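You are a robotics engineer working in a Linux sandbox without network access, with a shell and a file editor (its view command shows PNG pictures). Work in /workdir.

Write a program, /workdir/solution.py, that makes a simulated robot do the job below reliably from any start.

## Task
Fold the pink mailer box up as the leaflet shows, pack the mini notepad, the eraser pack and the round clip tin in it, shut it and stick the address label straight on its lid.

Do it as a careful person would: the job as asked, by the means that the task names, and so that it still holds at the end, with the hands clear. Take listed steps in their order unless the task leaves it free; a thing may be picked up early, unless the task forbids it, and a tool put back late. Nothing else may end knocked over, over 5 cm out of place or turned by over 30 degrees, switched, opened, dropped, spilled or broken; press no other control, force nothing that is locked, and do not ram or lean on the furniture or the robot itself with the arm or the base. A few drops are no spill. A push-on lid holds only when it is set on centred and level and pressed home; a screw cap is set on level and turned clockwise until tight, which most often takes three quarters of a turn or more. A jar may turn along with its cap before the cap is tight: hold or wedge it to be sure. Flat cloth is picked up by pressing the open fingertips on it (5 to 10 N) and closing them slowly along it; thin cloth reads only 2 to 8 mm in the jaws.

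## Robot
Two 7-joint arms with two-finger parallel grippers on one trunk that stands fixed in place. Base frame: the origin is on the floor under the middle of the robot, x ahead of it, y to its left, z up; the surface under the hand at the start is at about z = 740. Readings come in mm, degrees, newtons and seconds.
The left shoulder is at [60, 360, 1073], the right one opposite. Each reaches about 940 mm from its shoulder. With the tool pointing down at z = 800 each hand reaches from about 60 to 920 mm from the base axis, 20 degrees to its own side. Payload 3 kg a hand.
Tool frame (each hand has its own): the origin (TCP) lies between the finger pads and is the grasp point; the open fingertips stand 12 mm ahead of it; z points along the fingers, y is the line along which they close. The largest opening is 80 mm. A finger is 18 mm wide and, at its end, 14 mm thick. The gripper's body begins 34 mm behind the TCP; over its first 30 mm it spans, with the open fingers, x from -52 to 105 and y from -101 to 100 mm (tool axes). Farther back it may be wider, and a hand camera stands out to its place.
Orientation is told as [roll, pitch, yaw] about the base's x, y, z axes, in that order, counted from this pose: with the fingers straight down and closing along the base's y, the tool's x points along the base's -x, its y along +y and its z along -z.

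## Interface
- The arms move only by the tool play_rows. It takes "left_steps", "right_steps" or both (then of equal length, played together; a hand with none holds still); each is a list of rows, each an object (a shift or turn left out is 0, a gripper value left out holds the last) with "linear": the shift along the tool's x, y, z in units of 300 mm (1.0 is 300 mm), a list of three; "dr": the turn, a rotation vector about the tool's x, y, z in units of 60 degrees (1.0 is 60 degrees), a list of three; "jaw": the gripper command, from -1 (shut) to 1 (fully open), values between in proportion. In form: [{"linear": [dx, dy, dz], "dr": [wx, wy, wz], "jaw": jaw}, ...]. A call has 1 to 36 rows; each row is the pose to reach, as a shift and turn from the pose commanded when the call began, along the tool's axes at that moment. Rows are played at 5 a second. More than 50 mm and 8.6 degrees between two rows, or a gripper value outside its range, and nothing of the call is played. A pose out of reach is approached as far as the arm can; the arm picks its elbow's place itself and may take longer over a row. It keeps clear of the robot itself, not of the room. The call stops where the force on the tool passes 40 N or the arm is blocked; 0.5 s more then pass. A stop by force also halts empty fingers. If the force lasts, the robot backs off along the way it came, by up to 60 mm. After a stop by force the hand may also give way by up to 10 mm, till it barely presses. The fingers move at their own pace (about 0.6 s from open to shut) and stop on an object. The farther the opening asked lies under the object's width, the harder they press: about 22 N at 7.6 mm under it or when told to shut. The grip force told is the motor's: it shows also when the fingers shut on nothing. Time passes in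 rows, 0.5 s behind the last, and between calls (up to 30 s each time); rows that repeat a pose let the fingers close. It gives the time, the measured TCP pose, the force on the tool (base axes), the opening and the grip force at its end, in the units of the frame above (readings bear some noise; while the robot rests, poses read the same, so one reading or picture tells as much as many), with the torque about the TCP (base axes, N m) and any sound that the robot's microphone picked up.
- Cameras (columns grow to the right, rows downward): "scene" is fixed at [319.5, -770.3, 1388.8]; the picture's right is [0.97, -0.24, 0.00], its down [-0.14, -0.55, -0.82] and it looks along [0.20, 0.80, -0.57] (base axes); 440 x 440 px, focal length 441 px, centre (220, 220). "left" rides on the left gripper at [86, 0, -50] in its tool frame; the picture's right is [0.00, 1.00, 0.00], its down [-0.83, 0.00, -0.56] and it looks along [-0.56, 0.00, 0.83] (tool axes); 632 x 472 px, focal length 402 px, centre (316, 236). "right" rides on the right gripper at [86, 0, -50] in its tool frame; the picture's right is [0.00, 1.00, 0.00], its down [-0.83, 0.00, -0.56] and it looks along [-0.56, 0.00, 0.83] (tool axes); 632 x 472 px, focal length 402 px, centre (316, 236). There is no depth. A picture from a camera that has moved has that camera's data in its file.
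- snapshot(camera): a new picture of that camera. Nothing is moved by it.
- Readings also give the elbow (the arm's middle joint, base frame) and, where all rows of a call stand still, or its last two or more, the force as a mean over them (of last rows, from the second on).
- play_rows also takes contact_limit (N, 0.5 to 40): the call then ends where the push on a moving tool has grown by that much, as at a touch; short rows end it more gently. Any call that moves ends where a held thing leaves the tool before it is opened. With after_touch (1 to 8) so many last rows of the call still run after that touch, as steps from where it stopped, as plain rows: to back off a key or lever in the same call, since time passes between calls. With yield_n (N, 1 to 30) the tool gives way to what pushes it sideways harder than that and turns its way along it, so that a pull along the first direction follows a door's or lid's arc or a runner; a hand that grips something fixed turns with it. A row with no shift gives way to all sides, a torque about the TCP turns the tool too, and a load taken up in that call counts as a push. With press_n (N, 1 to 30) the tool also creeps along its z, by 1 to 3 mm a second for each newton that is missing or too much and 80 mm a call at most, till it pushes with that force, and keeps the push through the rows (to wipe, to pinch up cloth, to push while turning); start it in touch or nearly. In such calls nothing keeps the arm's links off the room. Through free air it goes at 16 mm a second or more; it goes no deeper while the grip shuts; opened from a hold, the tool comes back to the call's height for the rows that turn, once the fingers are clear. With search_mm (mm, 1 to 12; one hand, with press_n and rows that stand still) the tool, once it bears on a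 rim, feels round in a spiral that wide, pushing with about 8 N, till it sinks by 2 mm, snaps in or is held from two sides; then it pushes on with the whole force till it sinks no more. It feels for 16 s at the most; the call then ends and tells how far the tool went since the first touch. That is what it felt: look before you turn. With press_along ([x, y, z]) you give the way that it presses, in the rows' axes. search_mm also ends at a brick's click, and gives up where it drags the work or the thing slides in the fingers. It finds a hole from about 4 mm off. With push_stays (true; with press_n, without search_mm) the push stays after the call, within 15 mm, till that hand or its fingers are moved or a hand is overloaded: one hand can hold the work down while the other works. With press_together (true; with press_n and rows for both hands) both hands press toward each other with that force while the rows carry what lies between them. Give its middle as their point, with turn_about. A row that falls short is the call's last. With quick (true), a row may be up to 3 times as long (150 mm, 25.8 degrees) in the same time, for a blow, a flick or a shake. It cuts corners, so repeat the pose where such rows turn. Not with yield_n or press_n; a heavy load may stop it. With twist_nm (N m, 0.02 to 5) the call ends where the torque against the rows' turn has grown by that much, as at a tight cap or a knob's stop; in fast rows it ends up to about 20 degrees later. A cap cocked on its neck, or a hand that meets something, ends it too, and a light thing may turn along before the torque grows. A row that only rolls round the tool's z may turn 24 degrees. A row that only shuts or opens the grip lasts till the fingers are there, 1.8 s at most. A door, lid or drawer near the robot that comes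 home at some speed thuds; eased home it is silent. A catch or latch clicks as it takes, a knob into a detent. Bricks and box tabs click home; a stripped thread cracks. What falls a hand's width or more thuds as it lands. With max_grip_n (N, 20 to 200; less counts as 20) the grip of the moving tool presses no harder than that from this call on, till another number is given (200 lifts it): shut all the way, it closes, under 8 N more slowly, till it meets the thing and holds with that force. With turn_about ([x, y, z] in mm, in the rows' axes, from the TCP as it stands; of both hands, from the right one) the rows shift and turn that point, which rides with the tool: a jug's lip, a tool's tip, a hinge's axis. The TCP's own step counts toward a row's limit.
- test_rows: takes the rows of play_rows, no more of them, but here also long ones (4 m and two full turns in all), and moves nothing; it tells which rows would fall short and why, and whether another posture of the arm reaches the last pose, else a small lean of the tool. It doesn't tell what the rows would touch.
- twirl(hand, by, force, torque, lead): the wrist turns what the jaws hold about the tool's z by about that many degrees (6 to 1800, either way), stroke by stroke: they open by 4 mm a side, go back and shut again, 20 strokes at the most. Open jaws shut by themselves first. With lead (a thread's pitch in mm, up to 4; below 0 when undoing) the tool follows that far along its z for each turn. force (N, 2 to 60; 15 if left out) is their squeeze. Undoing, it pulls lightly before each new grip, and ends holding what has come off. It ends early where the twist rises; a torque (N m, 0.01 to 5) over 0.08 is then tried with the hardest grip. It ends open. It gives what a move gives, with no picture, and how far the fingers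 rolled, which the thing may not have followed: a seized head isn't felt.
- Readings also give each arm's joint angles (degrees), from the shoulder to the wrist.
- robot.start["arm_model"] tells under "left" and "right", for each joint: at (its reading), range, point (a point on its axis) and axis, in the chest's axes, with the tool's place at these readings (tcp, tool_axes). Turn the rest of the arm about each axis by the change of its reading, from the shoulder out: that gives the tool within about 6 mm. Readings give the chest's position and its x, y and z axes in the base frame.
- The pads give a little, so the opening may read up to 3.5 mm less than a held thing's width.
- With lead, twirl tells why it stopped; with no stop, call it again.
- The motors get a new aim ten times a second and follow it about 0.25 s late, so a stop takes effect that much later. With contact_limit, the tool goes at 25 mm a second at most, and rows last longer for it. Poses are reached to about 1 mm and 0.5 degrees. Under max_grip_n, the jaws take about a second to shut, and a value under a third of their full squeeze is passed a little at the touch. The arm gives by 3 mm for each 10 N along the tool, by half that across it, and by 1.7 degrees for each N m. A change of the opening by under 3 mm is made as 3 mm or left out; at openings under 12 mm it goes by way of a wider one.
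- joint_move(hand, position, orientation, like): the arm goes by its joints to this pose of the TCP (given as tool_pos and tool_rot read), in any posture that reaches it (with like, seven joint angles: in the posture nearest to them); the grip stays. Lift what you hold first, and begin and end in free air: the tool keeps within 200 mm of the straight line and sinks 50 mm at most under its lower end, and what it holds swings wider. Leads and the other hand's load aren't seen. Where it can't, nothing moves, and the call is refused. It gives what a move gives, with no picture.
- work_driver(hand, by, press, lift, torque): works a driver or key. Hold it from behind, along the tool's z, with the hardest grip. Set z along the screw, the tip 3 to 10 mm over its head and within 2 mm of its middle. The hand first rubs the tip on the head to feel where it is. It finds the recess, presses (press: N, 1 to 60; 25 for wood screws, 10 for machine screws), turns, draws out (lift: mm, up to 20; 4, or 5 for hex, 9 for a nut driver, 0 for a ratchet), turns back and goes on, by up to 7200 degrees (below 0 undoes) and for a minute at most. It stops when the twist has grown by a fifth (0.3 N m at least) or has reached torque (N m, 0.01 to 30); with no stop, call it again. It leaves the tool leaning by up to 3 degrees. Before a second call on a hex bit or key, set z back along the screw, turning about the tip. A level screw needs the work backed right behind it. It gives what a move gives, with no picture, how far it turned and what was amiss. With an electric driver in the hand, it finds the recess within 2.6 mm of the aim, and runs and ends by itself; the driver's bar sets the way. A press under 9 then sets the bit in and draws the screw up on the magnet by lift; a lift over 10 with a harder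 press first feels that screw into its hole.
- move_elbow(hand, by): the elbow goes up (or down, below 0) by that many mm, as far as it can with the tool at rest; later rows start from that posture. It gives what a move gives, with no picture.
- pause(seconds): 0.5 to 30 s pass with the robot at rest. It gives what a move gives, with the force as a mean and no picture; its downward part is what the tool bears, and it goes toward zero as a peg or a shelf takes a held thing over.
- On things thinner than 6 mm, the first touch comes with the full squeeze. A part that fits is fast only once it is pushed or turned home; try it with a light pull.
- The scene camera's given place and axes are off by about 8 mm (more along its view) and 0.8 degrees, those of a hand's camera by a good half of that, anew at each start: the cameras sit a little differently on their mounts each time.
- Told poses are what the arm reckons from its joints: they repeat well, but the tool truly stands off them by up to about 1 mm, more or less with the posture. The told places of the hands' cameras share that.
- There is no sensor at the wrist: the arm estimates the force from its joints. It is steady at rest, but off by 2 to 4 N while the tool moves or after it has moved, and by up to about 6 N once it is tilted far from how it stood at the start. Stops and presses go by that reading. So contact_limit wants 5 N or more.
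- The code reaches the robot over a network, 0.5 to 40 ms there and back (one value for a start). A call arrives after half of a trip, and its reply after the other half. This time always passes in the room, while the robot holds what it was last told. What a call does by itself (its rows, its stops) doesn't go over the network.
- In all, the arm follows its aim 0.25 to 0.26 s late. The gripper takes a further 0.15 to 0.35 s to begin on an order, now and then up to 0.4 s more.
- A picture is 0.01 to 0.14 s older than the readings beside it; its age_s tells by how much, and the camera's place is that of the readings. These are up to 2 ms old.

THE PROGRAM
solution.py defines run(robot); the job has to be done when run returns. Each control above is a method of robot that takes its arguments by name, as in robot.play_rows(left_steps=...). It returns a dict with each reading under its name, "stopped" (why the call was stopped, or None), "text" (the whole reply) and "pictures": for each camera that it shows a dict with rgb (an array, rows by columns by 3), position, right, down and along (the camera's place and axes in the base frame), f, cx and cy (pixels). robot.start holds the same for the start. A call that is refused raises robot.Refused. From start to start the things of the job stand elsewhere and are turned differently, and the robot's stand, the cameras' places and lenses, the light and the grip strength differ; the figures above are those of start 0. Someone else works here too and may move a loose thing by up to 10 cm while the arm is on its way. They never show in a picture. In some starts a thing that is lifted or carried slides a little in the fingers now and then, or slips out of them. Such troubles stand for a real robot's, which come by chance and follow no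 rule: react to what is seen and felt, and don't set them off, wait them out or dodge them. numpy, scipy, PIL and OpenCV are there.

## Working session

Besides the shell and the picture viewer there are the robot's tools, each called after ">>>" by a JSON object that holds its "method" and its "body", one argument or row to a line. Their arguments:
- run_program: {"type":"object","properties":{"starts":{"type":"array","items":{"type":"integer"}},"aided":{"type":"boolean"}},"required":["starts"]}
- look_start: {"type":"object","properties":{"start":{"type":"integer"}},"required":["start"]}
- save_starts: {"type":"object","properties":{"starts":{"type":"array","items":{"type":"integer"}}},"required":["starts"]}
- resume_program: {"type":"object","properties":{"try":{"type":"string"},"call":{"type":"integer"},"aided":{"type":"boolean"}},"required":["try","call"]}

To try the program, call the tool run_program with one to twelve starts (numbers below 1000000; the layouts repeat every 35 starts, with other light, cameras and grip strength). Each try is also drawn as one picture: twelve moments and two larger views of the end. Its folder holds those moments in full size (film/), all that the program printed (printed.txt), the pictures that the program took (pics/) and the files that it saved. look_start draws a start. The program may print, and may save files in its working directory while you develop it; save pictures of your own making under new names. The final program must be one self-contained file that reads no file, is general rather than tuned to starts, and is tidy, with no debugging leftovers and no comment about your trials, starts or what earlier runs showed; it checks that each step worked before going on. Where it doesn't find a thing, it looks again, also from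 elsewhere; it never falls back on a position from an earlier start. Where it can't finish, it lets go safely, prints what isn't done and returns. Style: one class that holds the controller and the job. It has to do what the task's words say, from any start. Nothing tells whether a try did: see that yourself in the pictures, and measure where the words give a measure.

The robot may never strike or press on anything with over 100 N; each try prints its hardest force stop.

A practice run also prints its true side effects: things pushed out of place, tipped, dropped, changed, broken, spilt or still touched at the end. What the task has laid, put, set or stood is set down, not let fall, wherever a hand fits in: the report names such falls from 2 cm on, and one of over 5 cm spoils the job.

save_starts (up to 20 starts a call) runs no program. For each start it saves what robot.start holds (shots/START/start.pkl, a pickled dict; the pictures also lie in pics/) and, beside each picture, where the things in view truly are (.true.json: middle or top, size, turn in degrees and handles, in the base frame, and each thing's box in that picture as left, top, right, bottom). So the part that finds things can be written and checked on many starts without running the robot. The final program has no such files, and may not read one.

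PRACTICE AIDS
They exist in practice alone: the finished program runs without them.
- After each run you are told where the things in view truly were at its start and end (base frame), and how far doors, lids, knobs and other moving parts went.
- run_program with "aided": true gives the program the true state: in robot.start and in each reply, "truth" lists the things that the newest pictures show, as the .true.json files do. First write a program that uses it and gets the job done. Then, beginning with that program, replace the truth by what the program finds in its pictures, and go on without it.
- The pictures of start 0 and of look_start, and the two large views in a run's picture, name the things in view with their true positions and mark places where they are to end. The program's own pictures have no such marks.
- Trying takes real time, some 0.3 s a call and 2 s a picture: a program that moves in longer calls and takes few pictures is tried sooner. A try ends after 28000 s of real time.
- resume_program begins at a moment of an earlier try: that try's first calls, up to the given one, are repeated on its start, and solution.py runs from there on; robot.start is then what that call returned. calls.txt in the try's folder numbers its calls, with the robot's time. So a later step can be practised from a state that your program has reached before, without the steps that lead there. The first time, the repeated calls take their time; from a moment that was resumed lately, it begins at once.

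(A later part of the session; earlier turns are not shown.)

```bash
cd /workdir; ls; ls dev; ls runs | tail -5; cat dev/lib1.py
```

```text
__pycache__
dev
pics
runs
shots
solution.py
start0
view
arm.py
chk2.py
chkear.py
cl.py
geo.py
job1.py
lay.py
lib0.py
lib1.py
maps.py
mk.sh
mont.py
optear.py
optear2.py
optear3.py
ortho.py
ov.py
p.sh
post.py
post2.py
q.sh
sheet.py
t1.py
tr.py
068_start0
069_start0
070_start0
071_start0
072_start0
import numpy as np, cv2, json, time, pickle
from scipy.spatial.transform import Rotation as Rot
np.set_printoptions(precision=1,suppress=True,linewidth=200)
R0=np.diag([-1.,1,-1]); TABLE=740.
def rz(a): return Rot.from_euler('z',a,degrees=True).as_matrix()
def rpy(r,p,y): return Rot.from_euler('xyz',[r,p,y],degrees=True).as_matrix()@R0
def mat(q):
    R=Rot.from_rotvec([-q[5],q[4],0],degrees=True).as_matrix()@rz(q[3])@R0
    return np.array(q[:3])-12*R[:,2],R
def vec(p,R,near):
    up=-R[:,2]; a=np.degrees(np.arccos(np.clip(up[2],-1,1))); d=up[:2]/max(np.linalg.norm(up[:2]),1e-9)*a
    M=Rot.from_rotvec([-d[1],d[0],0],degrees=True).as_matrix().T@R@R0
    y=np.degrees(np.arctan2(M[1,0],M[0,0])); y=near+(y-near+180)%360-180
    return np.r_[p+12*R[:,2],y,d]
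fm=lambda v:'['+' '.join('%.0f'%x if abs(x)>30 or abs(x)<.25 else '%.1f'%x for x in v)+']'
class B:
    def __init__(s,robot):
        s.r=robot; s.last=robot.start; s.cmd={}
        for h in('left','right'):
            s.cmd[h]=s.meas(h)
        s.box=np.zeros(3); s.t0=time.time()
    def meas(s,h):
        j=s.last[h+'_joint angles']; p=np.array(s.last[h+'_tool_pos'],float)
        az=np.degrees(np.arctan2(p[1]-(360 if h=='left' else -360),p[0]-60))
        return vec(p,rpy(*s.last[h+'_tool_rot']),s.cmd[h][3] if h in s.cmd else az-j[6])
    def sync(s,h): s.cmd[h]=s.meas(h)
    def W(s,x,y,z,yaw=0,lx=0,ly=0):
        R=rz(s.box[2]); return np.r_[R@[x,y,z]+[s.box[0],s.box[1],TABLE],yaw+s.box[2],(R@[lx,ly,0])[:2]]
    def L(s,q):
        R=rz(-s.box[2]); return np.r_[R@(q[:3]-[s.box[0],s.box[1],TABLE]),q[3]-s.box[2],(R@[q[4],q[5],0])[:2]]
    def F(s,h): return rz(-s.box[2])@s.last[h+'_wrist_force']
    def go(s,h,*qs,jaw=None,step=40,ang=7,hold=0,**kw):
        return s.go2({h:qs},jaw={h:jaw},step=step,ang=ang,hold=hold,**kw)
    def go2(s,paths,jaw={},step=40,ang=7,hold=0,**kw):
        s.log=getattr(s,'log',[])
        P={}
        for h,qs in paths.items():
            P[h]=[]; a=s.cmd[h]
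            for q in qs:
                q=np.array(q,float)
                if len(q)==6: q=np.r_[q,np.nan if jaw.get(h) is None else jaw[h]]
                a=np.r_[a[:6],q[6]]; da=abs(q[3]-a[3])+np.linalg.norm(q[4:6]-a[4:6])
                n=max(1,int(np.ceil(max((np.linalg.norm(q[:3]-a[:3])+da*.21)/step,da/ang))))
                P[h]+=[a+(q-a)*k/n for k in range(1,n+1)]; a=q
        n=max(len(v) for v in P.values())+hold
        for h in P: P[h]+=[P[h][-1]]*(n-len(P[h]))
        for i in range(0,n,36):
            args={}
            for h in P:
                p0,Ra=mat(s.cmd[h]); rows=[]
                for q in P[h][i:i+36]:
                    p,R=mat(q)
                    row=dict(linear=(Ra.T@(p-p0)/300).tolist(),dr=(Rot.from_matrix(Ra.T@R).as_rotvec(degrees=True)/60).tolist())
                    if q[6]==q[6]: row['jaw']=float(np.clip(q[6]/40-1,-1,1))
                    rows.append(row)
                args[h+'_steps']=rows
            s.last=s.r.play_rows(**args,**kw)
            for h in P: s.cmd[h]=P[h][i:i+36][-1][:6]
            s.log.append({k:v for k,v in s.last.items() if k!='pictures'}); pickle.dump(s.log,open('log.pkl','wb'))
            for l in s.last['text'].split('\n'):
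                if not l.startswith(('t:','left_','right_','chest','stops so','left joints','right joints')): print('   |',l[:200])
            if 'passed its limit' in s.last['text'] or 'leant' in s.last['text']: s.show('STOP',*P); s.snap(); raise SystemExit
            if s.last['stopped'] or 'out of reach' in s.last['text']:
                for h in P: s.sync(h)
                break
        return s.last
    def show(s,tag,*hs):
        print('%.1f'%s.last['t'],tag,*[f"{h[0]} {fm(s.L(s.meas(h)))} F{fm(s.F(h))} w{s.last[h+'_width']:.0f} g{s.last[h+'_grasp_force']:.0f} j{','.join('%.0f'%v for v in s.last[h+'_joint angles'])} e{s.last[h+'_elbow'][2]-740:.0f}" for h in hs],s.angles())
    def snap(s,c='scene'):
        r=s.r.snapshot(camera=c); s.last=dict(s.last); s.last['truth']=r.get('truth'); return r
    def truth(s): return {t['name']:t for t in (s.last.get('truth') or [])}
    def angles(s):
        T=s.truth(); o=[]
        for n,t in sorted(T.items()):
            if 'now' in t and abs(t['now'])>1.5: o.append(''.join(w[0] for w in n.split()[3:])+('d' if n.endswith('lid') else '')+'=%.0f'%t['now'])
        if 'pink mailer box' in T:
            t=T['pink mailer box']; o.append(f"box{fm(t['centre'])},{t['yaw']+90:.0f},{t['tilt']}")
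        return ' '.join(o)
    def truebox(s):
        T=s.truth(); t=T['pink mailer box']; s.box=np.array([t['centre'][0],t['centre'][1],(t['yaw']+90+180)%360-180])
sin=lambda a:np.sin(np.radians(a)); cos=lambda a:np.cos(np.radians(a))
def _test(s,paths,show=True):
    args={}
    n=max(len(v) for v in paths.values())
    for h,qs in paths.items():
        p0,Ra=mat(s.cmd[h]); rows=[]
        for q in list(qs)+[qs[-1]]*(n-len(qs)):
            p,R=mat(q); rows.append(dict(linear=(Ra.T@(p-p0)/300).tolist(),dr=(Rot.from_matrix(Ra.T@R).as_rotvec(degrees=True)/60).tolist()))
        args[h+'_steps']=rows
    try: r=s.r.test_rows(**args)
    except Exception as e: return 'REF '+str(e)[:200]
    return r['text']
B.test=_test
def _along(s,h,d): return (mat(s.cmd[h])[1].T@rz(s.box[2])@np.array(d,float)).tolist()
B.along=_along
def _hold(s,h,q,n=22):
    s.go(h,q,step=5); s.go(h,q,hold=6,press_n=n,push_stays=True,press_along=s.along(h,[0,0,-1])); s.sync(h)
B.hold=_hold
```

```bash
cd /workdir; cat dev/job1.py; cat dev/mk.sh; cat dev/q.sh
```

```text
AM={'left': {'at': [2.45, -1.86, 0.49, 120.88, 0.04, 60.98, 2.95], 'point': [[60.0, 360.0, 0.0], [60.0, 360.0, 0.0], [49.8, 360.4, 315.8], [132.1, 356.2, 318.5], [507.4, 337.0, 204.3], [507.4, 337.0, 204.3], [595.3, 332.5, 97.3]], 'axis': [[0.0, 0.0, -1.0], [0.0428, 0.9991, 0.0], [0.0323, -0.0014, -0.9995], [0.0512, 0.9987, 0.0003], [-0.8733, 0.0447, 0.4852], [0.0509, 0.9987, -0.0003], [0.0001, 0.0003, 1.0]], 'tcp': [595.3, 332.4, -2.7], 'tool_axes': [[-1.0, -0.0005, 0.0001], [-0.0005, 1.0, -0.0003], [-0.0001, -0.0003, -1.0]]}, 'right': {'at': [14.03, 5.42, 5.63, 121.48, -0.67, 53.12, 20.0], 'point': [[60.0, -360.0, 0.0], [60.0, -360.0, 0.0], [89.0, -352.8, 314.6], [166.3, -325.1, 306.8], [501.8, -203.8, 142.4], [501.8, -203.8, 142.4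], [584.4, -173.7, 35.4]], 'axis': [[0.0, 0.0, 1.0], [-0.2425, 0.9702, 0.0], [0.0917, 0.0229, 0.9955], [-0.336, 0.9418, 0.0093], [0.7516, 0.274, -0.6001], [-0.3426, 0.9395, -0.0001], [0.0002, 0.0, -1.0]], 'tcp': [584.5, -173.7, -64.6], 'tool_axes': [[-1.0, -0.0006, -0.0002], [-0.0006, 1.0, 0.0], [0.0002, 0.0, -1.0]]}}
HAND={1:'left',-1:'right'}
class J(B):
    def up(s,h,z=200):
        q=s.L(s.cmd[h]); q[2]=max(q[2],z); s.go(h,s.W(*q))
    def chk(s,tag,*h):
        s.show(tag,*h)
        if 'out of reach' in s.last['text'] or s.last['stopped'] and 'changed by as much' not in s.last['text'] and 'held thing left' not in s.last['text']: s.snap(); raise SystemExit
    def look(s):
        s.snap(); T=s.truth()
        for c in ('right','left'):
            if 'pink mailer box' in s.truth(): break
            s.snap(c)
        s.truebox()
    def thrust(s,h,P,x0,R,fs,sg=1):
        """P(d,u,z,twist,roll): pose d along flap, u across"""
        s.go(h,P(x0+18,0,60,3,0),P(x0+18,0,8,3,0),jaw=48)
        s.go(h,P(x0+18,0,-2,3,0),step=1.2,contact_limit=5)
        z=s.L(s.meas(h))[2]+.2
        s.go(h,P(x0+18,0,z,3,0),hold=1)
        s.go(h,P(x0+3,0,z,3,0),step=1.2,contact_limit=5); s.show('edge',h)
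        ax=(s.L(P(1,0,0,0,0))-s.L(P(0,0,0,0,0)))[:3]
        def at(): q=s.L(s.cmd[h]); return q[:3]@ax,q[2]
        def pr(q,**k):
            s.go(h,q,press_n=7,press_along=s.along(h,-ax),**k); s.sync(h); return at()
        d,_=at(); d,z=pr(P(d,0,z,3,0),hold=2); s.show('press',h)
        d,z=pr(P(d-400/R,0,z+R*.115,3,0),step=2.5); s.show('rise',h)
        d,z=pr(P(d,.6,z-38*sin(12),3,12),ang=2.5)
        d,z=pr(P(d,.6,z,-3,12),ang=2); s.show('swap',h)
        d,z=pr(P(d-R*.016,0,z+R*.09,-3,12),step=4); s.show('rise',h)
        s.go(h,*[P(d+(R+dr)*cos(f)-R*cos(12),0,z+(R+dr)*sin(f)-R*sin(12),-3,12) for f,dr in fs],step=12); s.show('arc',h)
    def flaphold(s,side):
        h=HAND[side]; s.go(h,s.W(0,side*195,170,-90*side,0,18*side),s.W(0,side*195,15,-90*side,0,18*side),jaw=66)
        s.hold(h,s.W(0,side*195,5.5,-90*side,0,18*side),25)
    def back1(s):
        W=s.W; h='right'
        s.go2({'left':[W(-15,30,170,0,5,0),W(-15,30,15,0,5,0)],h:[W(315,-10,170,3)]},jaw={'left':66,h:48})
        s.hold('left',W(-15,30,4,0,5,0)); s.chk('hold','left')
        P=lambda d,u,z,tw,ro: W(d,-10+u,z,tw,0,-ro)
        s.thrust(h,P,297,239,[(16,.3),(20,.8),(25,1.3),(30,2),(36,2.5),(43,2.5),(50,2.5),(57,2.5),(64,2.5),(70,2.5)])
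        s.last=s.r.pause(seconds=2)
        q=s.L(s.cmd[h]); s.go(h,*[W(56.4+250*cos(f)+12,-10,245*sin(f)-12,-3,0,-12) for f in (60,50,40)],W(310,-10,160,0),step=20); s.look(); s.chk('back1',h,'left')
    def back2(s):
        W=s.W; h='right'; s.up('left',170); s.flaphold(1); s.chk('hold','left')
        A=lambda f,ov=25: W(56.4+241*cos(f)+10,-40,241*sin(f)-ov,0,0,-12)
        s.go(h,W(310,-40,70,0,0,-12),jaw=0)
        for fs in ((24,30,36,43,50,60),(70,80,90,100)):
            s.go(h,*[A(f) for f in fs],step=15); s.chk('f%d'%fs[-1],h,'left')
        C=lambda t,r: W(56.4+r*cos(t)+1.5*sin(t)+9,-40,1.5+r*sin(t)-1.5*cos(t),0,0,-12)
        for t in (110,120,130,137,143):
            s.go(h,C(t,215),step=15); s.chk('t%d'%t,h,'left')
        s.last=s.r.pause(seconds=5); s.snap(); s.chk('held',h,'left')
        s.go(h,C(130,220),C(115,225),C(100,228),C(85,230),C(72,235),C(72,290),step=25); s.look(); s.chk('free',h,'left')
    def front2(s):
        W=s.W; h='right'; o=(0,-10,-12)
        P=lambda t,r=60: W(-56.5-r*cos(t)-1.5*sin(t)-9,-25,3.5+r*sin(t)-1.5*cos(t),*o)
        s.go(h,W(-60,-60,290,*o),W(-120,-40,150,*o),W(-120,-25,50,*o))
        s.go(h,*[P(t) for t in np.linspace(60,128,9)],step=8); s.chk('128',h,'left')
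        s.go(h,P(138),step=1.5,contact_limit=6); s.chk('138',h,'left')
        s.last=s.r.pause(seconds=5); s.chk('held',h,'left')
        s.go(h,*[P(t) for t in np.linspace(125,65,5)],W(-110,-25,130,*o),step=20); s.look(); s.chk('free',h,'left')
    def ep(s,th,end,sg,f,r,e,b):
        a=np.array([end*cos(th),0,sin(th)]); n=np.array([-end*sin(th),0,cos(th)]); o=np.array([0,sg,0.])
        return np.array([end*56.4,sg*90,1.5])+r*a+e*(cos(f)*o+sin(f)*n)-b*(cos(f)*n-sin(f)*o)
    def at(s,P,K,o,sg):
        """right-side pose whose hand point K lies at P, mirrored for the left"""
        R=mat(np.r_[0,0,0,o])[1]; q=np.r_[P-R@[K[0],K[1],-K[2]],o]
        return s.W(*(q*[1,-sg,1,-sg,1,-sg]))
    def earpose(s,sg,end,f,x):
        *o,r,e,th=x; R=mat(np.r_[0,0,0,o])[1]
        C=np.array([[u,v,0] for u in(-9,9) for v in(40,54)],float)@R.T
        P=s.ep(th,end,-1,f,r,e,1.5); n=s.ep(th,end,-1,f,r,e,2.5)-P
        w=np.exp(-(C@n)/1.5); K=w@C/w.sum()
        return s.at(P-K+n*(K@n-(C@n).min()),(0,0,0),o,sg)
    def ear(s,sg,end,top=155,tilt=1):
        h=HAND[sg]; o=HAND[-sg]; W=s.W
        if end<0: V=np.array([[-40,0,-18,-3,30,44,90],[0,0,-18,-3,30,44,90],[25,0,-18,-6,30,45,90],[50,0,-16,-10,30,45,90],[75,0,-10,-12,30,45,90],[100,0,-4,-12,30,44,90],[125,0,2,-12,30,42,86],[160,0,12,-10,30,37,78]])
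        else: V=np.array([[-36,127,23,-29,38,42,87],[-10,111,9,-35,38,42,88],[10,93,-2,-39,38,42,90],[30,69,-12,-36,37,43,90],[45,47,-17,-34,37,43,90],[60,25,-23,-27,37,42,90],[75,6,-24,-17,39,42,90],[90,-10,-25,-13,41,42,90],[110,-11,-18,-5,44,43,87],[130,-3,-21,-2,42,39,82],[160,8,-30,-2,40,38,76]])
        V[:,-1]=90-(90-V[:,-1])*tilt
        def E(f,d=(0,0,0)):
            q=s.earpose(sg,end,f,[np.interp(f,V[:,0],c) for c in V.T[1:]]); q[:3]+=rz(s.box[2])@(np.array(d)*[1,-sg,1]); return q
        if end<0:
            s.go(h,W(-30,sg*230,150,0,0,sg*5),jaw=80); s.go(h,E(-40,(0,0,100)),E(-40))
        else:
            s.go(h,W(0,sg*210,150,0,0,sg*10),W(60,sg*215,150,-sg*110,5,sg*20),jaw=80)
            s.go(h,E(-36,(12,-60,50)),E(-36,(6,-25,5)),E(-36),step=25); s.chk('e0',h,o)
        s.go(h,*[E(f) for f in (-10,10,30,45,60,75)],E(90),E(105),E(120),step=8,ang=6); s.snap(); s.chk('e120',h,o)
        s.go(h,E(130),E(140),step=3); s.snap(); s.chk('e140',h,o)
        s.go(h,E(top),step=3,hold=18); s.snap(); s.chk('held',h,o)
        s.go(h,E(130),E(110),E(85),E(70,(0,-10,0)),E(70,(-10,-45,80)),step=20); s.snap(); s.chk('free',h,o)
    def elbow(s,h,z):
        by=float(z+740-s.last[h+'_elbow'][2])
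        if by<-25: s.last=s.r.move_elbow(hand=h,by=by)
    def basehold(s,y=100):
        W=s.W; h='left'; q=s.L(s.cmd[h])
        s.go(h,W(0,200,150,q[3],0,10),W(-10,200,150,q[3]//360*360+360*(q[3]%360>180),0,0),jaw=76); s.sync(h); s.cmd[h][3]=(s.cmd[h][3]+180)%360-180
        s.elbow(h,420)
        s.go(h,W(-12,y,130,0,0,0),W(-12,y,15,0,0,0),step=20); s.chk('basehold',h)
        s.hold(h,W(-12,y,4,0,0,0),25); s.snap(); s.chk('basehold',h)
    def flap(s,al,be,l,k=.5):
        d=lambda t:np.array([cos(t),sin(t)])
        return np.array([93.2,1.5])+69.1*d(al)+6.8*d(al+be*k)+l*d(al+be)-1.5*d(al+be+90)
    def side(s,sg,x=-10,jaw=62):
        h=HAND[sg]; o=HAND[-sg]; W=s.W
        def P(rho,z,roll=0,j=jaw): return s.at(np.array([x,-rho,z]),(0,j/2+14,0),(0,0,-roll),sg)
        s.go(h,P(246,110,-1),P(246,8,-1),jaw=jaw); s.chk('down',h,o)
        s.go(h,P(246,-2,-1),step=1.2,contact_limit=5)
        here=lambda: s.L(s.meas(h))[:3]-s.L(P(0,0,-1))[:3]
        z=here()[2]+.3
        s.go(h,P(246,z,-1),hold=1)
        s.go(h,P(230,z,-1),step=1.2,contact_limit=5); s.show('edge',h,o)
        s.go(h,P(sg*here()[1],z,-1),hold=2,press_n=7,press_along=s.along(h,[0,-sg,0])); s.sync(h); s.show('press',h,o)
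        s.side2(sg,x,jaw)
    def chain(s,al,t,i,l):
        d=lambda t:np.array([cos(t),sin(t)])
        return np.array([93.2,1.5])+69.1*d(al)+6.8*d(al+t)+l*d(al+t+i)-1.5*d(al+t+i+90)
    def side2(s,sg,x=-10,jaw=62):
        h=HAND[sg]; o=HAND[-sg]; W=s.W
        def P(rho,z,roll=0,j=jaw): return s.at(np.array([x,-rho,z]),(0,j/2+14,0),(0,0,-roll),sg)
        def look(t): s.snap(h); s.chk(t,h,o)
        here=s.L(s.meas(h))[:3]-s.L(P(0,0,-1))[:3]
        off=np.array([sg*here[1]-236.,here[2]-.5]); print(off)
        E=lambda t,i,pre,dn: P(*(s.chain(0,t,i,67-pre)-[0,dn]+off))
        s.go(h,E(2,2,0,-.3),E(4,4,0,-.3),E(7,7,0,-.3),E(10,10,1,0),E(13,14,2.5,0),step=3); look('27')
        s.go(h,E(14,22,4,0),E(15,30,4,1),step=3); look('45')
        s.go(h,E(17,38,4,4),E(20,48,3,8),step=4); look('68')
        s.go(h,E(22,58,2,12),E(25,66,0,15),step=4); look('90')
        Q=lambda al,t,i,l,roll=18: P(*s.chain(al,t,i,l),roll)
        s.go(h,Q(10,22,62,51,3),Q(25,20,56,50,8),step=6); look('a25')
        s.go(h,Q(45,20,54,48,15),Q(65,20,54,46),step=8,ang=3); look('a65')
        s.go(h,Q(80,20,54,44),Q(90,22,58,42),step=8); look('a90')
        C=lambda rho,z,roll,j: np.r_[W(x,sg*rho,z,0,0,sg*roll),j]
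        s.go(h,C(76,62,14,48),step=3,hold=2); look('190')
        q=s.L(s.cmd[o])
        if q[2]<15: s.go(o,W(*(q+[-3,0,12,0,0,0])),W(*(q+[-3,-sg*80,16,0,0,0])),W(*(q+[-10,-sg*100,120,0,-4,0])))
        else: s.go(o,W(*(q+[-3,0,55,0,0,0])),W(*(q+[-10,-sg*100,100,0,-4,0])))
        s.go(h,C(74,52,5,44),C(74,42,0,44),C(74,31,0,44),step=3); look('225')
        for j in(30,18):
            s.go(h,C(min(96-j/2,89.8),31,0,j),step=3,hold=2)
        look('j18'); s.latch(sg,x)
    def ridgehold(s,sg):
        h=HAND[sg]; W=s.W
        s.go(h,W(-12,sg*118,130),W(-12,sg*118,34),jaw=80); s.hold(h,W(-12,sg*118,27),25); s.snap(); s.chk('ridge',h)
    def latch(s,sg,x=-10):
        h=HAND[sg]; o=HAND[-sg]; W=s.W
        def look(t): s.snap(h); s.chk(t,h)
        C=lambda rho,z,roll,j: np.r_[W(x,sg*rho,z,0,0,sg*roll),j]
        s.go(h,C(89.8,31,0,0),step=3,hold=7); look('shut')
        done=False
        for k,j in enumerate((12,7.5,7,6)):
            s.go(h,C(89.8,31,0,j),step=3,hold=6)
            for z in(21,17,14.5):
                s.go(h,C(89.8,z,0,j),step=2,hold=2); done|='click' in s.last['text']; look('j%d'%j)
                if done or s.F(h)[2]>31: break
            s.go(h,C(89.8,31,0,j),step=3)
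            if done: break
        s.go(h,C(89.8,31,0,24),hold=4); look('open')
        s.go(h,C(84,31,0,40),hold=4);
        s.go(h,C(84,130,0,40)); look('up'); s.snap()
    def over(s):
        W=s.W; h='right'; o=(0,-10,-12)
        P=lambda t,r=60: W(-56.5-r*cos(t)-1.5*sin(t)-9,-25,3.5+r*sin(t)-1.5*cos(t),*o)
        for t in (141,145,149,153,158,163):
            s.go(h,P(t),step=1.5,hold=3); s.snap(); s.chk('t%d'%t,h,'left')
            if np.linalg.norm(s.F(h))>20: break
        s.last=s.r.pause(seconds=2); s.snap(); s.chk('held',h,'left')
        s.go(h,*[P(t) for t in np.linspace(145,65,7)],W(-110,-25,130,*o),step=20); s.look(); s.chk('free',h,'left')
        s.last=s.r.pause(seconds=20); s.look(); s.chk('free',h,'left')
    def back3(s):
        W=s.W; h='right'
        def C(t,r,lx=22): return s.at(np.array([56.4+r*cos(t)+1.5*sin(t),-25,1.5+r*sin(t)-1.5*cos(t)]),(9,0,0),(0,lx,-10),-1)
        s.go(h,C(130,200,5),C(128,150,22),C(126,90),C(124,60),step=15); s.snap(); s.chk('slid',h,'left')
        s.go(h,C(135,60),C(146,60),step=3); s.snap(); s.chk('146',h,'left')
        s.go(h,C(146,60),hold=22,press_n=29,press_along=s.along(h,[-sin(152),0,cos(152)])); s.snap(); s.chk('pressed',h,'left')
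        s.sync(h)
        s.go(h,C(140,60),C(125,62),C(105,64,30),C(90,70,32),C(70,80,32),W(150,-30,200,0,10,-10),W(150,-30,290,0,0,-10),step=20); s.sync(h); s.look(); s.chk('free',h,'left')
    def front3(s):
        W=s.W; h='right'; o=(0,-10,-12)
        P=lambda t,r=60: W(-56.5-r*cos(t)-1.5*sin(t)-9,-25,3.5+r*sin(t)-1.5*cos(t),*o)
        s.go(h,W(-60,-60,290,*o),W(-120,-40,150,*o),W(-120,-25,50,*o))
        s.go(h,*[P(t) for t in np.linspace(60,128,9)],step=8); s.go(h,P(137),P(146),step=3); s.chk('146',h,'left')
        s.go(h,P(146),hold=22,press_n=29,press_along=s.along(h,[sin(152),0,cos(152)])); s.snap(); s.chk('pressed',h,'left')
        s.sync(h)
        s.go(h,*[P(t) for t in np.linspace(140,75,6)],W(-110,-25,130,*o),step=20); s.sync(h); s.look(); s.chk('free',h,'left')
    def nudge(s,sg):
        h=HAND[sg]
        W=lambda x,y,z,lx=0,ly=15: s.W(x,sg*y,z,0,lx,sg*ly)
        s.go(h,W(60,220,130),W(140,200,240),W(140,50,240,10),W(120,50,215,10),jaw=0)
        s.go(h,W(47,50,215,10),step=12,hold=2); s.go(h,W(90,50,220,10),W(90,50,270,10),W(-100,100,270,0),W(-100,70,50),step=40)
        s.go(h,W(-65.5,70,50),step=4,hold=2); s.go(h,W(-90,70,60),W(-80,200,120)); s.snap(); s.chk('nudged',h)
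    def fk(s,h,q):
        m=s.r.start['arm_model'][h] if 'arm_model' in s.r.start else AM[h]; R=np.eye(3); t=np.zeros(3); P=[]
        for at,p,a,v in zip(m['at'],np.array(m['point']),np.array(m['axis']),q):
            P.append(R@p+t); Q=Rot.from_rotvec(a*(v-at),degrees=True).as_matrix(); t=t+R@(p-Q@p); R=R@Q
        a=P[5]-P[1]; a/=np.linalg.norm(a); u=np.array([0,0,1.])-a*a[2]; e=P[3]-P[1]
        return R@m['tcp']+t,R@np.array(m['tool_axes']).T,np.degrees(np.arctan2(e@np.cross(a,u)*(1 if h=='left' else -1),e@u))
    def swivel(s,h,psi):
        q=np.array(s.last[h+'_joint angles'],float); p0,Ra,a0=s.fk(h,q)
        def err(q,a):
            p,R,b=s.fk(h,q); return np.r_[(p-p0)/5,Rot.from_matrix(R@Ra.T).as_rotvec(degrees=True),b-a]
        n=int(abs(psi-a0)/25+.6)
        for a in np.linspace(a0,psi,n+1)[1:]:
            for k in range(6):
                e=err(q,a); J=np.array([err(q+d,a)-e for d in np.eye(7)*.01]).T*100
                d=-np.linalg.solve(J.T@J+1e-3*np.eye(7),J.T@e); q+=d*min(1,20/abs(d).max())
            p,R=mat(s.cmd[h]); o=Rot.from_matrix(R@R0).as_euler('xyz',degrees=True)
            try: s.last=s.r.joint_move(hand=h,position=p.tolist(),orientation=o.tolist(),like=q.tolist())
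            except s.r.Refused as e: print('refused',fm(q),e); break
        print('%.1f'%s.last['t'],'swing',h,'%.0f>%.0f'%(a0,s.fk(h,s.last[h+'_joint angles'])[2]),fm(q),fm(s.last[h+'_joint angles']))
    def rest(s,h,psi=None,yaw=0):
        sg=1 if h=='left' else -1; q=s.L(s.cmd[h]); q[2]=max(q[2],130); s.go(h,s.W(*q)); q[1]=sg*max(sg*q[1],290); q[2]=max(q[2],170)
        s.go(h,s.W(*q),[560,sg*380,960,0,0,0])
        if psi is not None and s.last[h+'_joint angles'][1]<0:
            s.go(h,[520,sg*360,1030,0,0,0]); s.swivel(h,0)
        s.go(h,[630,sg*390,930,0,0,0])
        if psi is not None: s.swivel(h,psi)
    def pick(s,name,z=9,turn=0,off=0,lean=0):
        h='left'
        for c in('left','scene','right'):
            s.snap(c)
            if name in s.truth(): break
        q=s.cmd[h].copy(); q[2]=max(q[2],860); s.go(h,q,jaw=79)
        for k,zz in enumerate((860,785,785)):
            t=s.truth()[name]; x,y,_=t['centre']; yaw=0 if 'tin' in name else (t['yaw']+turn+190)%180-100
            P=lambda zz:[x-off*cos(yaw),y-off*sin(yaw),zz,yaw,-lean*cos(yaw),-lean*sin(yaw)]
            s.go(h,P(zz)); s.snap(h)
        s.go(h,P(740+z),step=12); s.go(h,s.cmd[h],jaw=0,hold=5); s.go(h,P(860)); s.chk('picked',h)
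    def park(s,name,x,y):
        h='left'; s.pick(name); yaw=s.cmd[h][3]
        s.go(h,[x,y,860,yaw,0,0],[x,y,760,yaw,0,0]); s.go(h,[x,y,749.5,yaw,0,0],step=6,hold=1); s.go(h,s.cmd[h],jaw=72,hold=3); s.go(h,[x,y,860,yaw,0,0]); s.chk('parked',h)
    def pack(s,name,x,y,turn=0,off=0,lean=0):
        h='left'; W=s.W; s.go(h,W(-20,300,120),W(150,300,140)); s.pick(name,9,turn,off,lean); w=s.last['left_width']
        P=lambda x,y,z: W(x,y,z,0,-lean,0); x-=off; xa=min(x,-12); z=27.5+lean*.4
        s.go(h,P(100,300,120),P(-20,280,100),P(xa,y,95)); s.go(h,P(min(x,0),y,50),P(x,y,z+6),step=15); s.go(h,P(x,y,z),step=3,hold=1); s.show('low',h)
        s.go(h,s.cmd[h],jaw=min(79,w+12),hold=3); s.go(h,P(xa,y,60),P(xa,y,110),step=25); s.snap(h); t=s.truth()[name]
        print(name,fm(s.L(np.r_[t['centre'],t['yaw']+90,0,0])[:4]),t['tilt'])
    def S(s,sg,x,y,z,jaw=80,lean=75):
        """hand from the side; x is the inner face of its front finger"""
        return np.r_[s.W(x+jaw/2,sg*y,z,sg*90,0,sg*lean),jaw]
    def wing(s,sg,gap=8):
        h=HAND[sg]; o=HAND[-sg]; S=lambda *a:s.S(sg,*a); X=54
        def look(t): s.snap(h); s.chk(t,h,o)
        s.go(h,S(X+26,175,125)); s.go(h,S(X+24,128,120),step=15); look('behind')
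        s.go(h,S(X,126,120),S(X-18,118,118),S(X-28,104,116),S(X-32,85,112),step=6); look('90')
        s.go(h,S(X-30,68,108),S(X-26,54,106),step=6); look('130')
        s.go(h,S(X-22,52,106,60),S(X-16,52,106,35),S(X-10,52,106,20),step=4,hold=2); look('150')
        s.go(h,S(X-gap+2,52,106,gap),step=2,hold=18); look('pinch')
    def unwing(s,sg):
        h=HAND[sg]; o=HAND[-sg]; S=lambda *a:s.S(sg,*a); X=54
        s.go(h,S(X-15,52,106,30),S(X-28,56,106,56),S(X-34,85,108,68),S(X-40,125,110),step=10); s.snap(h); s.chk('free',h,o)
    def ridgepress(s,sg):
        h=HAND[sg]; S=lambda *a:s.S(sg,*a)
        s.go(h,S(-36,115,100,60),S(-36,88,88,60),step=15); s.hold(h,S(-36,88,82,60),15); s.snap(h); s.chk('ridge',h)
    def T(s,x,z,jaw=80,y=10): return np.r_[s.W(x+jaw/2,y,z,-90),jaw]
    def tuck(s):
        h='left'; o='right'; T=s.T
        def look(t): s.snap(); s.chk(t,h,o)
        s.go(h,s.S(1,-36,100,110,60),s.S(1,-30,200,140,60),s.W(60,220,270,0,0,10),T(74,270,y=100),T(74,260)); s.go(h,T(72,226),step=15); look('behind')
        s.go(h,T(50,224),T(30,214),T(18,200),T(14,182),step=5); look('90')
        s.go(h,T(12,170),T(6,158),step=4); s.go(h,T(6,158,50),hold=5); look('cage')
    def cage(s,la,phi=114,l=40):
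        t=la+phi; C=np.array([57.-109.5*sin(la),70.5+109.5*cos(la)]); F=C+l*np.array([-sin(t),cos(t)])+1.5*np.array([-cos(t),-sin(t)])*-1*np.array([1,1])*-1
        F=C+l*np.array([-sin(t),cos(t)])+1.5*np.array([cos(t),sin(t)])
        B=C[0]+(C[1]-F[1])*sin(la)/cos(la)+1.5/cos(la)
        return s.T(F[0],F[1],min(80,B-F[0]))
    def shut(s):
        h='left'; o='right'; T=s.T
        def look(t): s.snap(); s.chk(t,h,o)
        s.go(h,T(6,260,60),T(6,225,60)); s.sync(h); s.go(h,T(8,185,60),T(10,168,56),s.cage(8),step=6,hold=2); look('cage')
        for L in((15,22,30),(37,44,50),(56,),(60,64)):
            s.go(h,*[s.cage(la) for la in L],step=4); look('la%d'%L[-1])
        s.go(h,T(-70,90,80),T(-84,86,80),T(-92,78,80),step=3); look('78')
        s.go(h,T(-92,72,80),step=2,hold=10); look('72')
        s.go(h,T(-92,120,80),step=10,hold=10); look('free')
    def lab(s,tag,*h):
        s.snap('right'); T=s.truth()
        if 'address label' not in T: s.snap('left'); T=s.truth()
        s.snap(); T.update(s.truth()); t=T.get('address label',{}); s.show(tag,*h); print('     label',t and fm(s.L(np.r_[t['centre'],t['yaw']+90,0,0])[:4]),t.get('tilt'),t.get('size'),t.get('foot_top_z'))
    def LP(s,x,y,z,be,lean=55,sg=1): return s.W(x,y,z,be+sg*90,-lean*cos(be),-lean*sin(be))
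    def peel(s,be=0,sg=1):
        h='right'; s.snap(); t=s.truth()['address label']; box=s.box; s.box=np.array([*t['centre'][:2],t['yaw']+90.])
        y0=-20*sin(be) if be else 0
        P=lambda d,z: s.LP(-28+d*cos(be),y0+d*sin(be),75+z,be,55,sg)
        s.go(h,P(-40,90),P(-30,3),jaw=24); s.lab('front',h); s.go(h,P(-20,0),P(0,0),step=6,hold=1); s.lab('in',h)
        s.go(h,P(0,0),jaw=0,hold=6); s.lab('pinch',h)
        Q=lambda x,z: s.LP(-28+x,y0,75+z,be,55,sg)
        s.go(h,Q(8,20),step=4); s.lab('20',h); s.go(h,Q(20,48),step=4); s.lab('48',h); s.go(h,Q(25,90),step=8); s.lab('90',h); s.box=box
#!/bin/bash
# usage: mk.sh 'statements'
cd /workdir; cat dev/lib1.py dev/job1.py > solution.py
printf 'def run(robot):\n    b=J(robot); b.look()\n    try:\n        %s\n    except SystemExit: pass\n' "$1" >> solution.py; python -m py_compile solution.py
#!/bin/bash
d=$(ls -d /workdir/runs/*/ | sort | tail -1); sed -E 's/(\] w[0-9]+ g[0-9]+ j[-0-9,]+ e-?[0-9]+) [lr] \[[^]]*\] (F\[[^]]*\]).* e[0-9]+/\1 \2/; s/l(be|fe)=-[0-9]+ //g' $d/printed.txt | ( [ -z "$J" ] && sed -E 's/ j[-0-9,]+ e[0-9]+//g' || cat ) | grep -v -E "^$|changed by as much" | cut -c1-${3:-170} | sed -n "${1:-1},${2:-200}p"
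```

```bash
cd /workdir; tail -15 runs/072_start0/calls.txt | cut -c1-150; ls runs/072_start0 runs/072_start0/pics | head -50; cat dev/arm.py; cat dev/lay.py
```

```text
480 747.3 s play_rows
481 747.3 s snapshot
482 747.4 s snapshot
483 749.7 s play_rows
484 749.8 s snapshot
485 749.8 s snapshot
486 751.5 s play_rows
487 751.6 s snapshot
488 751.6 s snapshot
489 753.8 s play_rows
490 753.8 s snapshot
491 753.9 s snapshot
492 755.6 s play_rows
493 755.6 s snapshot
494 755.7 s snapshot
runs/072_start0:
calls.txt
film
film.png
log.pkl
pics
printed.txt
solution.py

runs/072_start0/pics:
537_scene.json
537_scene.png
538_scene.json
538_scene.png
549_scene.json
549_scene.png
551_right.json
551_right.png
552_scene.json
552_scene.png
554_right.json
554_right.png
555_scene.json
555_scene.png
557_right.json
557_right.png
558_scene.json
558_scene.png
560_right.json
560_right.png
561_scene.json
561_scene.png
563_right.json
563_right.png
564_scene.json
564_scene.png
566_right.json
566_right.png
567_scene.json
567_scene.png
import numpy as np, pickle
from scipy.spatial.transform import Rotation as Rot
AM=pickle.load(open('/workdir/shots/0/start.pkl','rb'))['arm_model']
CH=np.array([0,0,1073.])
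def rodr(a,t):
    K=np.array([[0,-a[2],a[1]],[a[2],0,-a[0]],[-a[1],a[0],0]]); return np.eye(3)+np.sin(t)*K+(1-np.cos(t))*K@K
def fk(h,q):
    m=AM[h]; R=np.eye(3); t=np.zeros(3); P=[];A=[]
    for i in range(7):
        p=np.array(m['point'][i]); a=np.array(m['axis'][i]); a/=np.linalg.norm(a)
        P.append(R@p+t+CH); A.append(R@a)
        Q=rodr(a,np.radians(q[i]-m['at'][i])); t=t+R@(p-Q@p); R=R@Q
    return R@m['tcp']+t+CH, R@np.array(m['tool_axes']).T, np.array(P), np.array(A)
def jac(p,P,A): return np.vstack([np.cross(A,p-P).T/300,A.T])
def ik(h,p,R,q,rest=None,it=30,gain=.0):
    q=np.array(q,float); lo,hi=np.array(AM[h]['range']).T
    for k in range(it):
        p0,Ra,P,A=fk(h,q); e=np.r_[(p-p0)/300,Rot.from_matrix(R@Ra.T).as_rotvec()]
        J=jac(p0,P,A); Ji=J.T@np.linalg.inv(J@J.T+1e-4*np.eye(6)); d=Ji@e
        if rest is not None: d+=gain*(np.eye(7)-Ji@J)@np.radians(rest-q)
        d*=min(1,.3/max(abs(d).max(),1e-9)); q=np.clip(q+np.degrees(d),lo,hi)
        if abs(d).max()<1e-4: break
    return q,np.linalg.norm(e[:3])*300,np.degrees(np.linalg.norm(e[3:]))
def swivel(h,P):
    S=P[1]; a=P[5]-S; a/=np.linalg.norm(a); u=np.array([0,0,1.])-a*a[2]; u/=np.linalg.norm(u)
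    v=np.cross(a,u)*(1 if h=='left' else -1); e=P[3]-S
    return np.degrees(np.arctan2(e@v,e@u))
def iks(h,p,R,psi,q,it=25):
    q=np.array(q,float)
    for k in range(it):
        p0,Ra,P,A=fk(h,q); s0=swivel(h,P)
        e=np.r_[(p-p0)/300,Rot.from_matrix(R@Ra.T).as_rotvec(),np.radians(psi-s0)*.5]
        g=np.zeros(7)
        for i in range(5):
            Pi=P.copy(); d=1e-3
            for m in(3,5):
                if m>i: Pi[m]=P[m]+d*np.cross(A[i],P[m]-P[i])
            g[i]=np.radians(swivel(h,Pi)-s0)/d*.5
        J=np.vstack([jac(p0,P,A),g]); d=np.linalg.solve(J.T@J+1e-4*np.eye(7),J.T@e)
        d*=min(1,.3/max(abs(d).max(),1e-9)); q+=np.degrees(d)
        if abs(d).max()<1e-3: break
    return q,np.linalg.norm(e[:3])*300
import json,glob,numpy as np
edge={0:337,1:450,2:307,3:360,4:313,5:393,6:383,7:377,8:393,9:397,10:393,11:337,12:353,13:337,14:397,15:290,16:400,17:313,18:350,19:427,20:357,21:367,22:387,23:383,24:283,25:0,26:390,27:380,28:383,29:327,30:403,31:443,32:470,33:437,34:337}
def things(s):
    T={}
    for f in glob.glob(f'/workdir/shots/{s}/pics/*.true.json'):
        for t in json.load(open(f))['things']: T[t['name']]=t
    return T
if __name__=='__main__':
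  for s in range(35):
    T=things(s); b=T.get('pink mailer box')
    if not b: print(s,'?'); continue
    h=(b['yaw']+90+180)%360-180; c=np.array(b['centre'][:2]); R=np.array([[np.cos(np.radians(h)),np.sin(np.radians(h))],[-np.sin(np.radians(h)),np.cos(np.radians(h))]])
    o=''
    for n in ('label feeder','mini notepad','eraser pack','round clip tin'):
        if n in T: o+=' %s(%4d,%4d)'%(n.split()[-1][:3],*(R@(np.array(T[n]['centre'][:2])-c)))
    print('%2d c(%3d,%4d) h%4d edge%3d tuck(%3d,%4d)'%(s,*c,h,edge[s],*(c+R.T@[297,0])),o)
```

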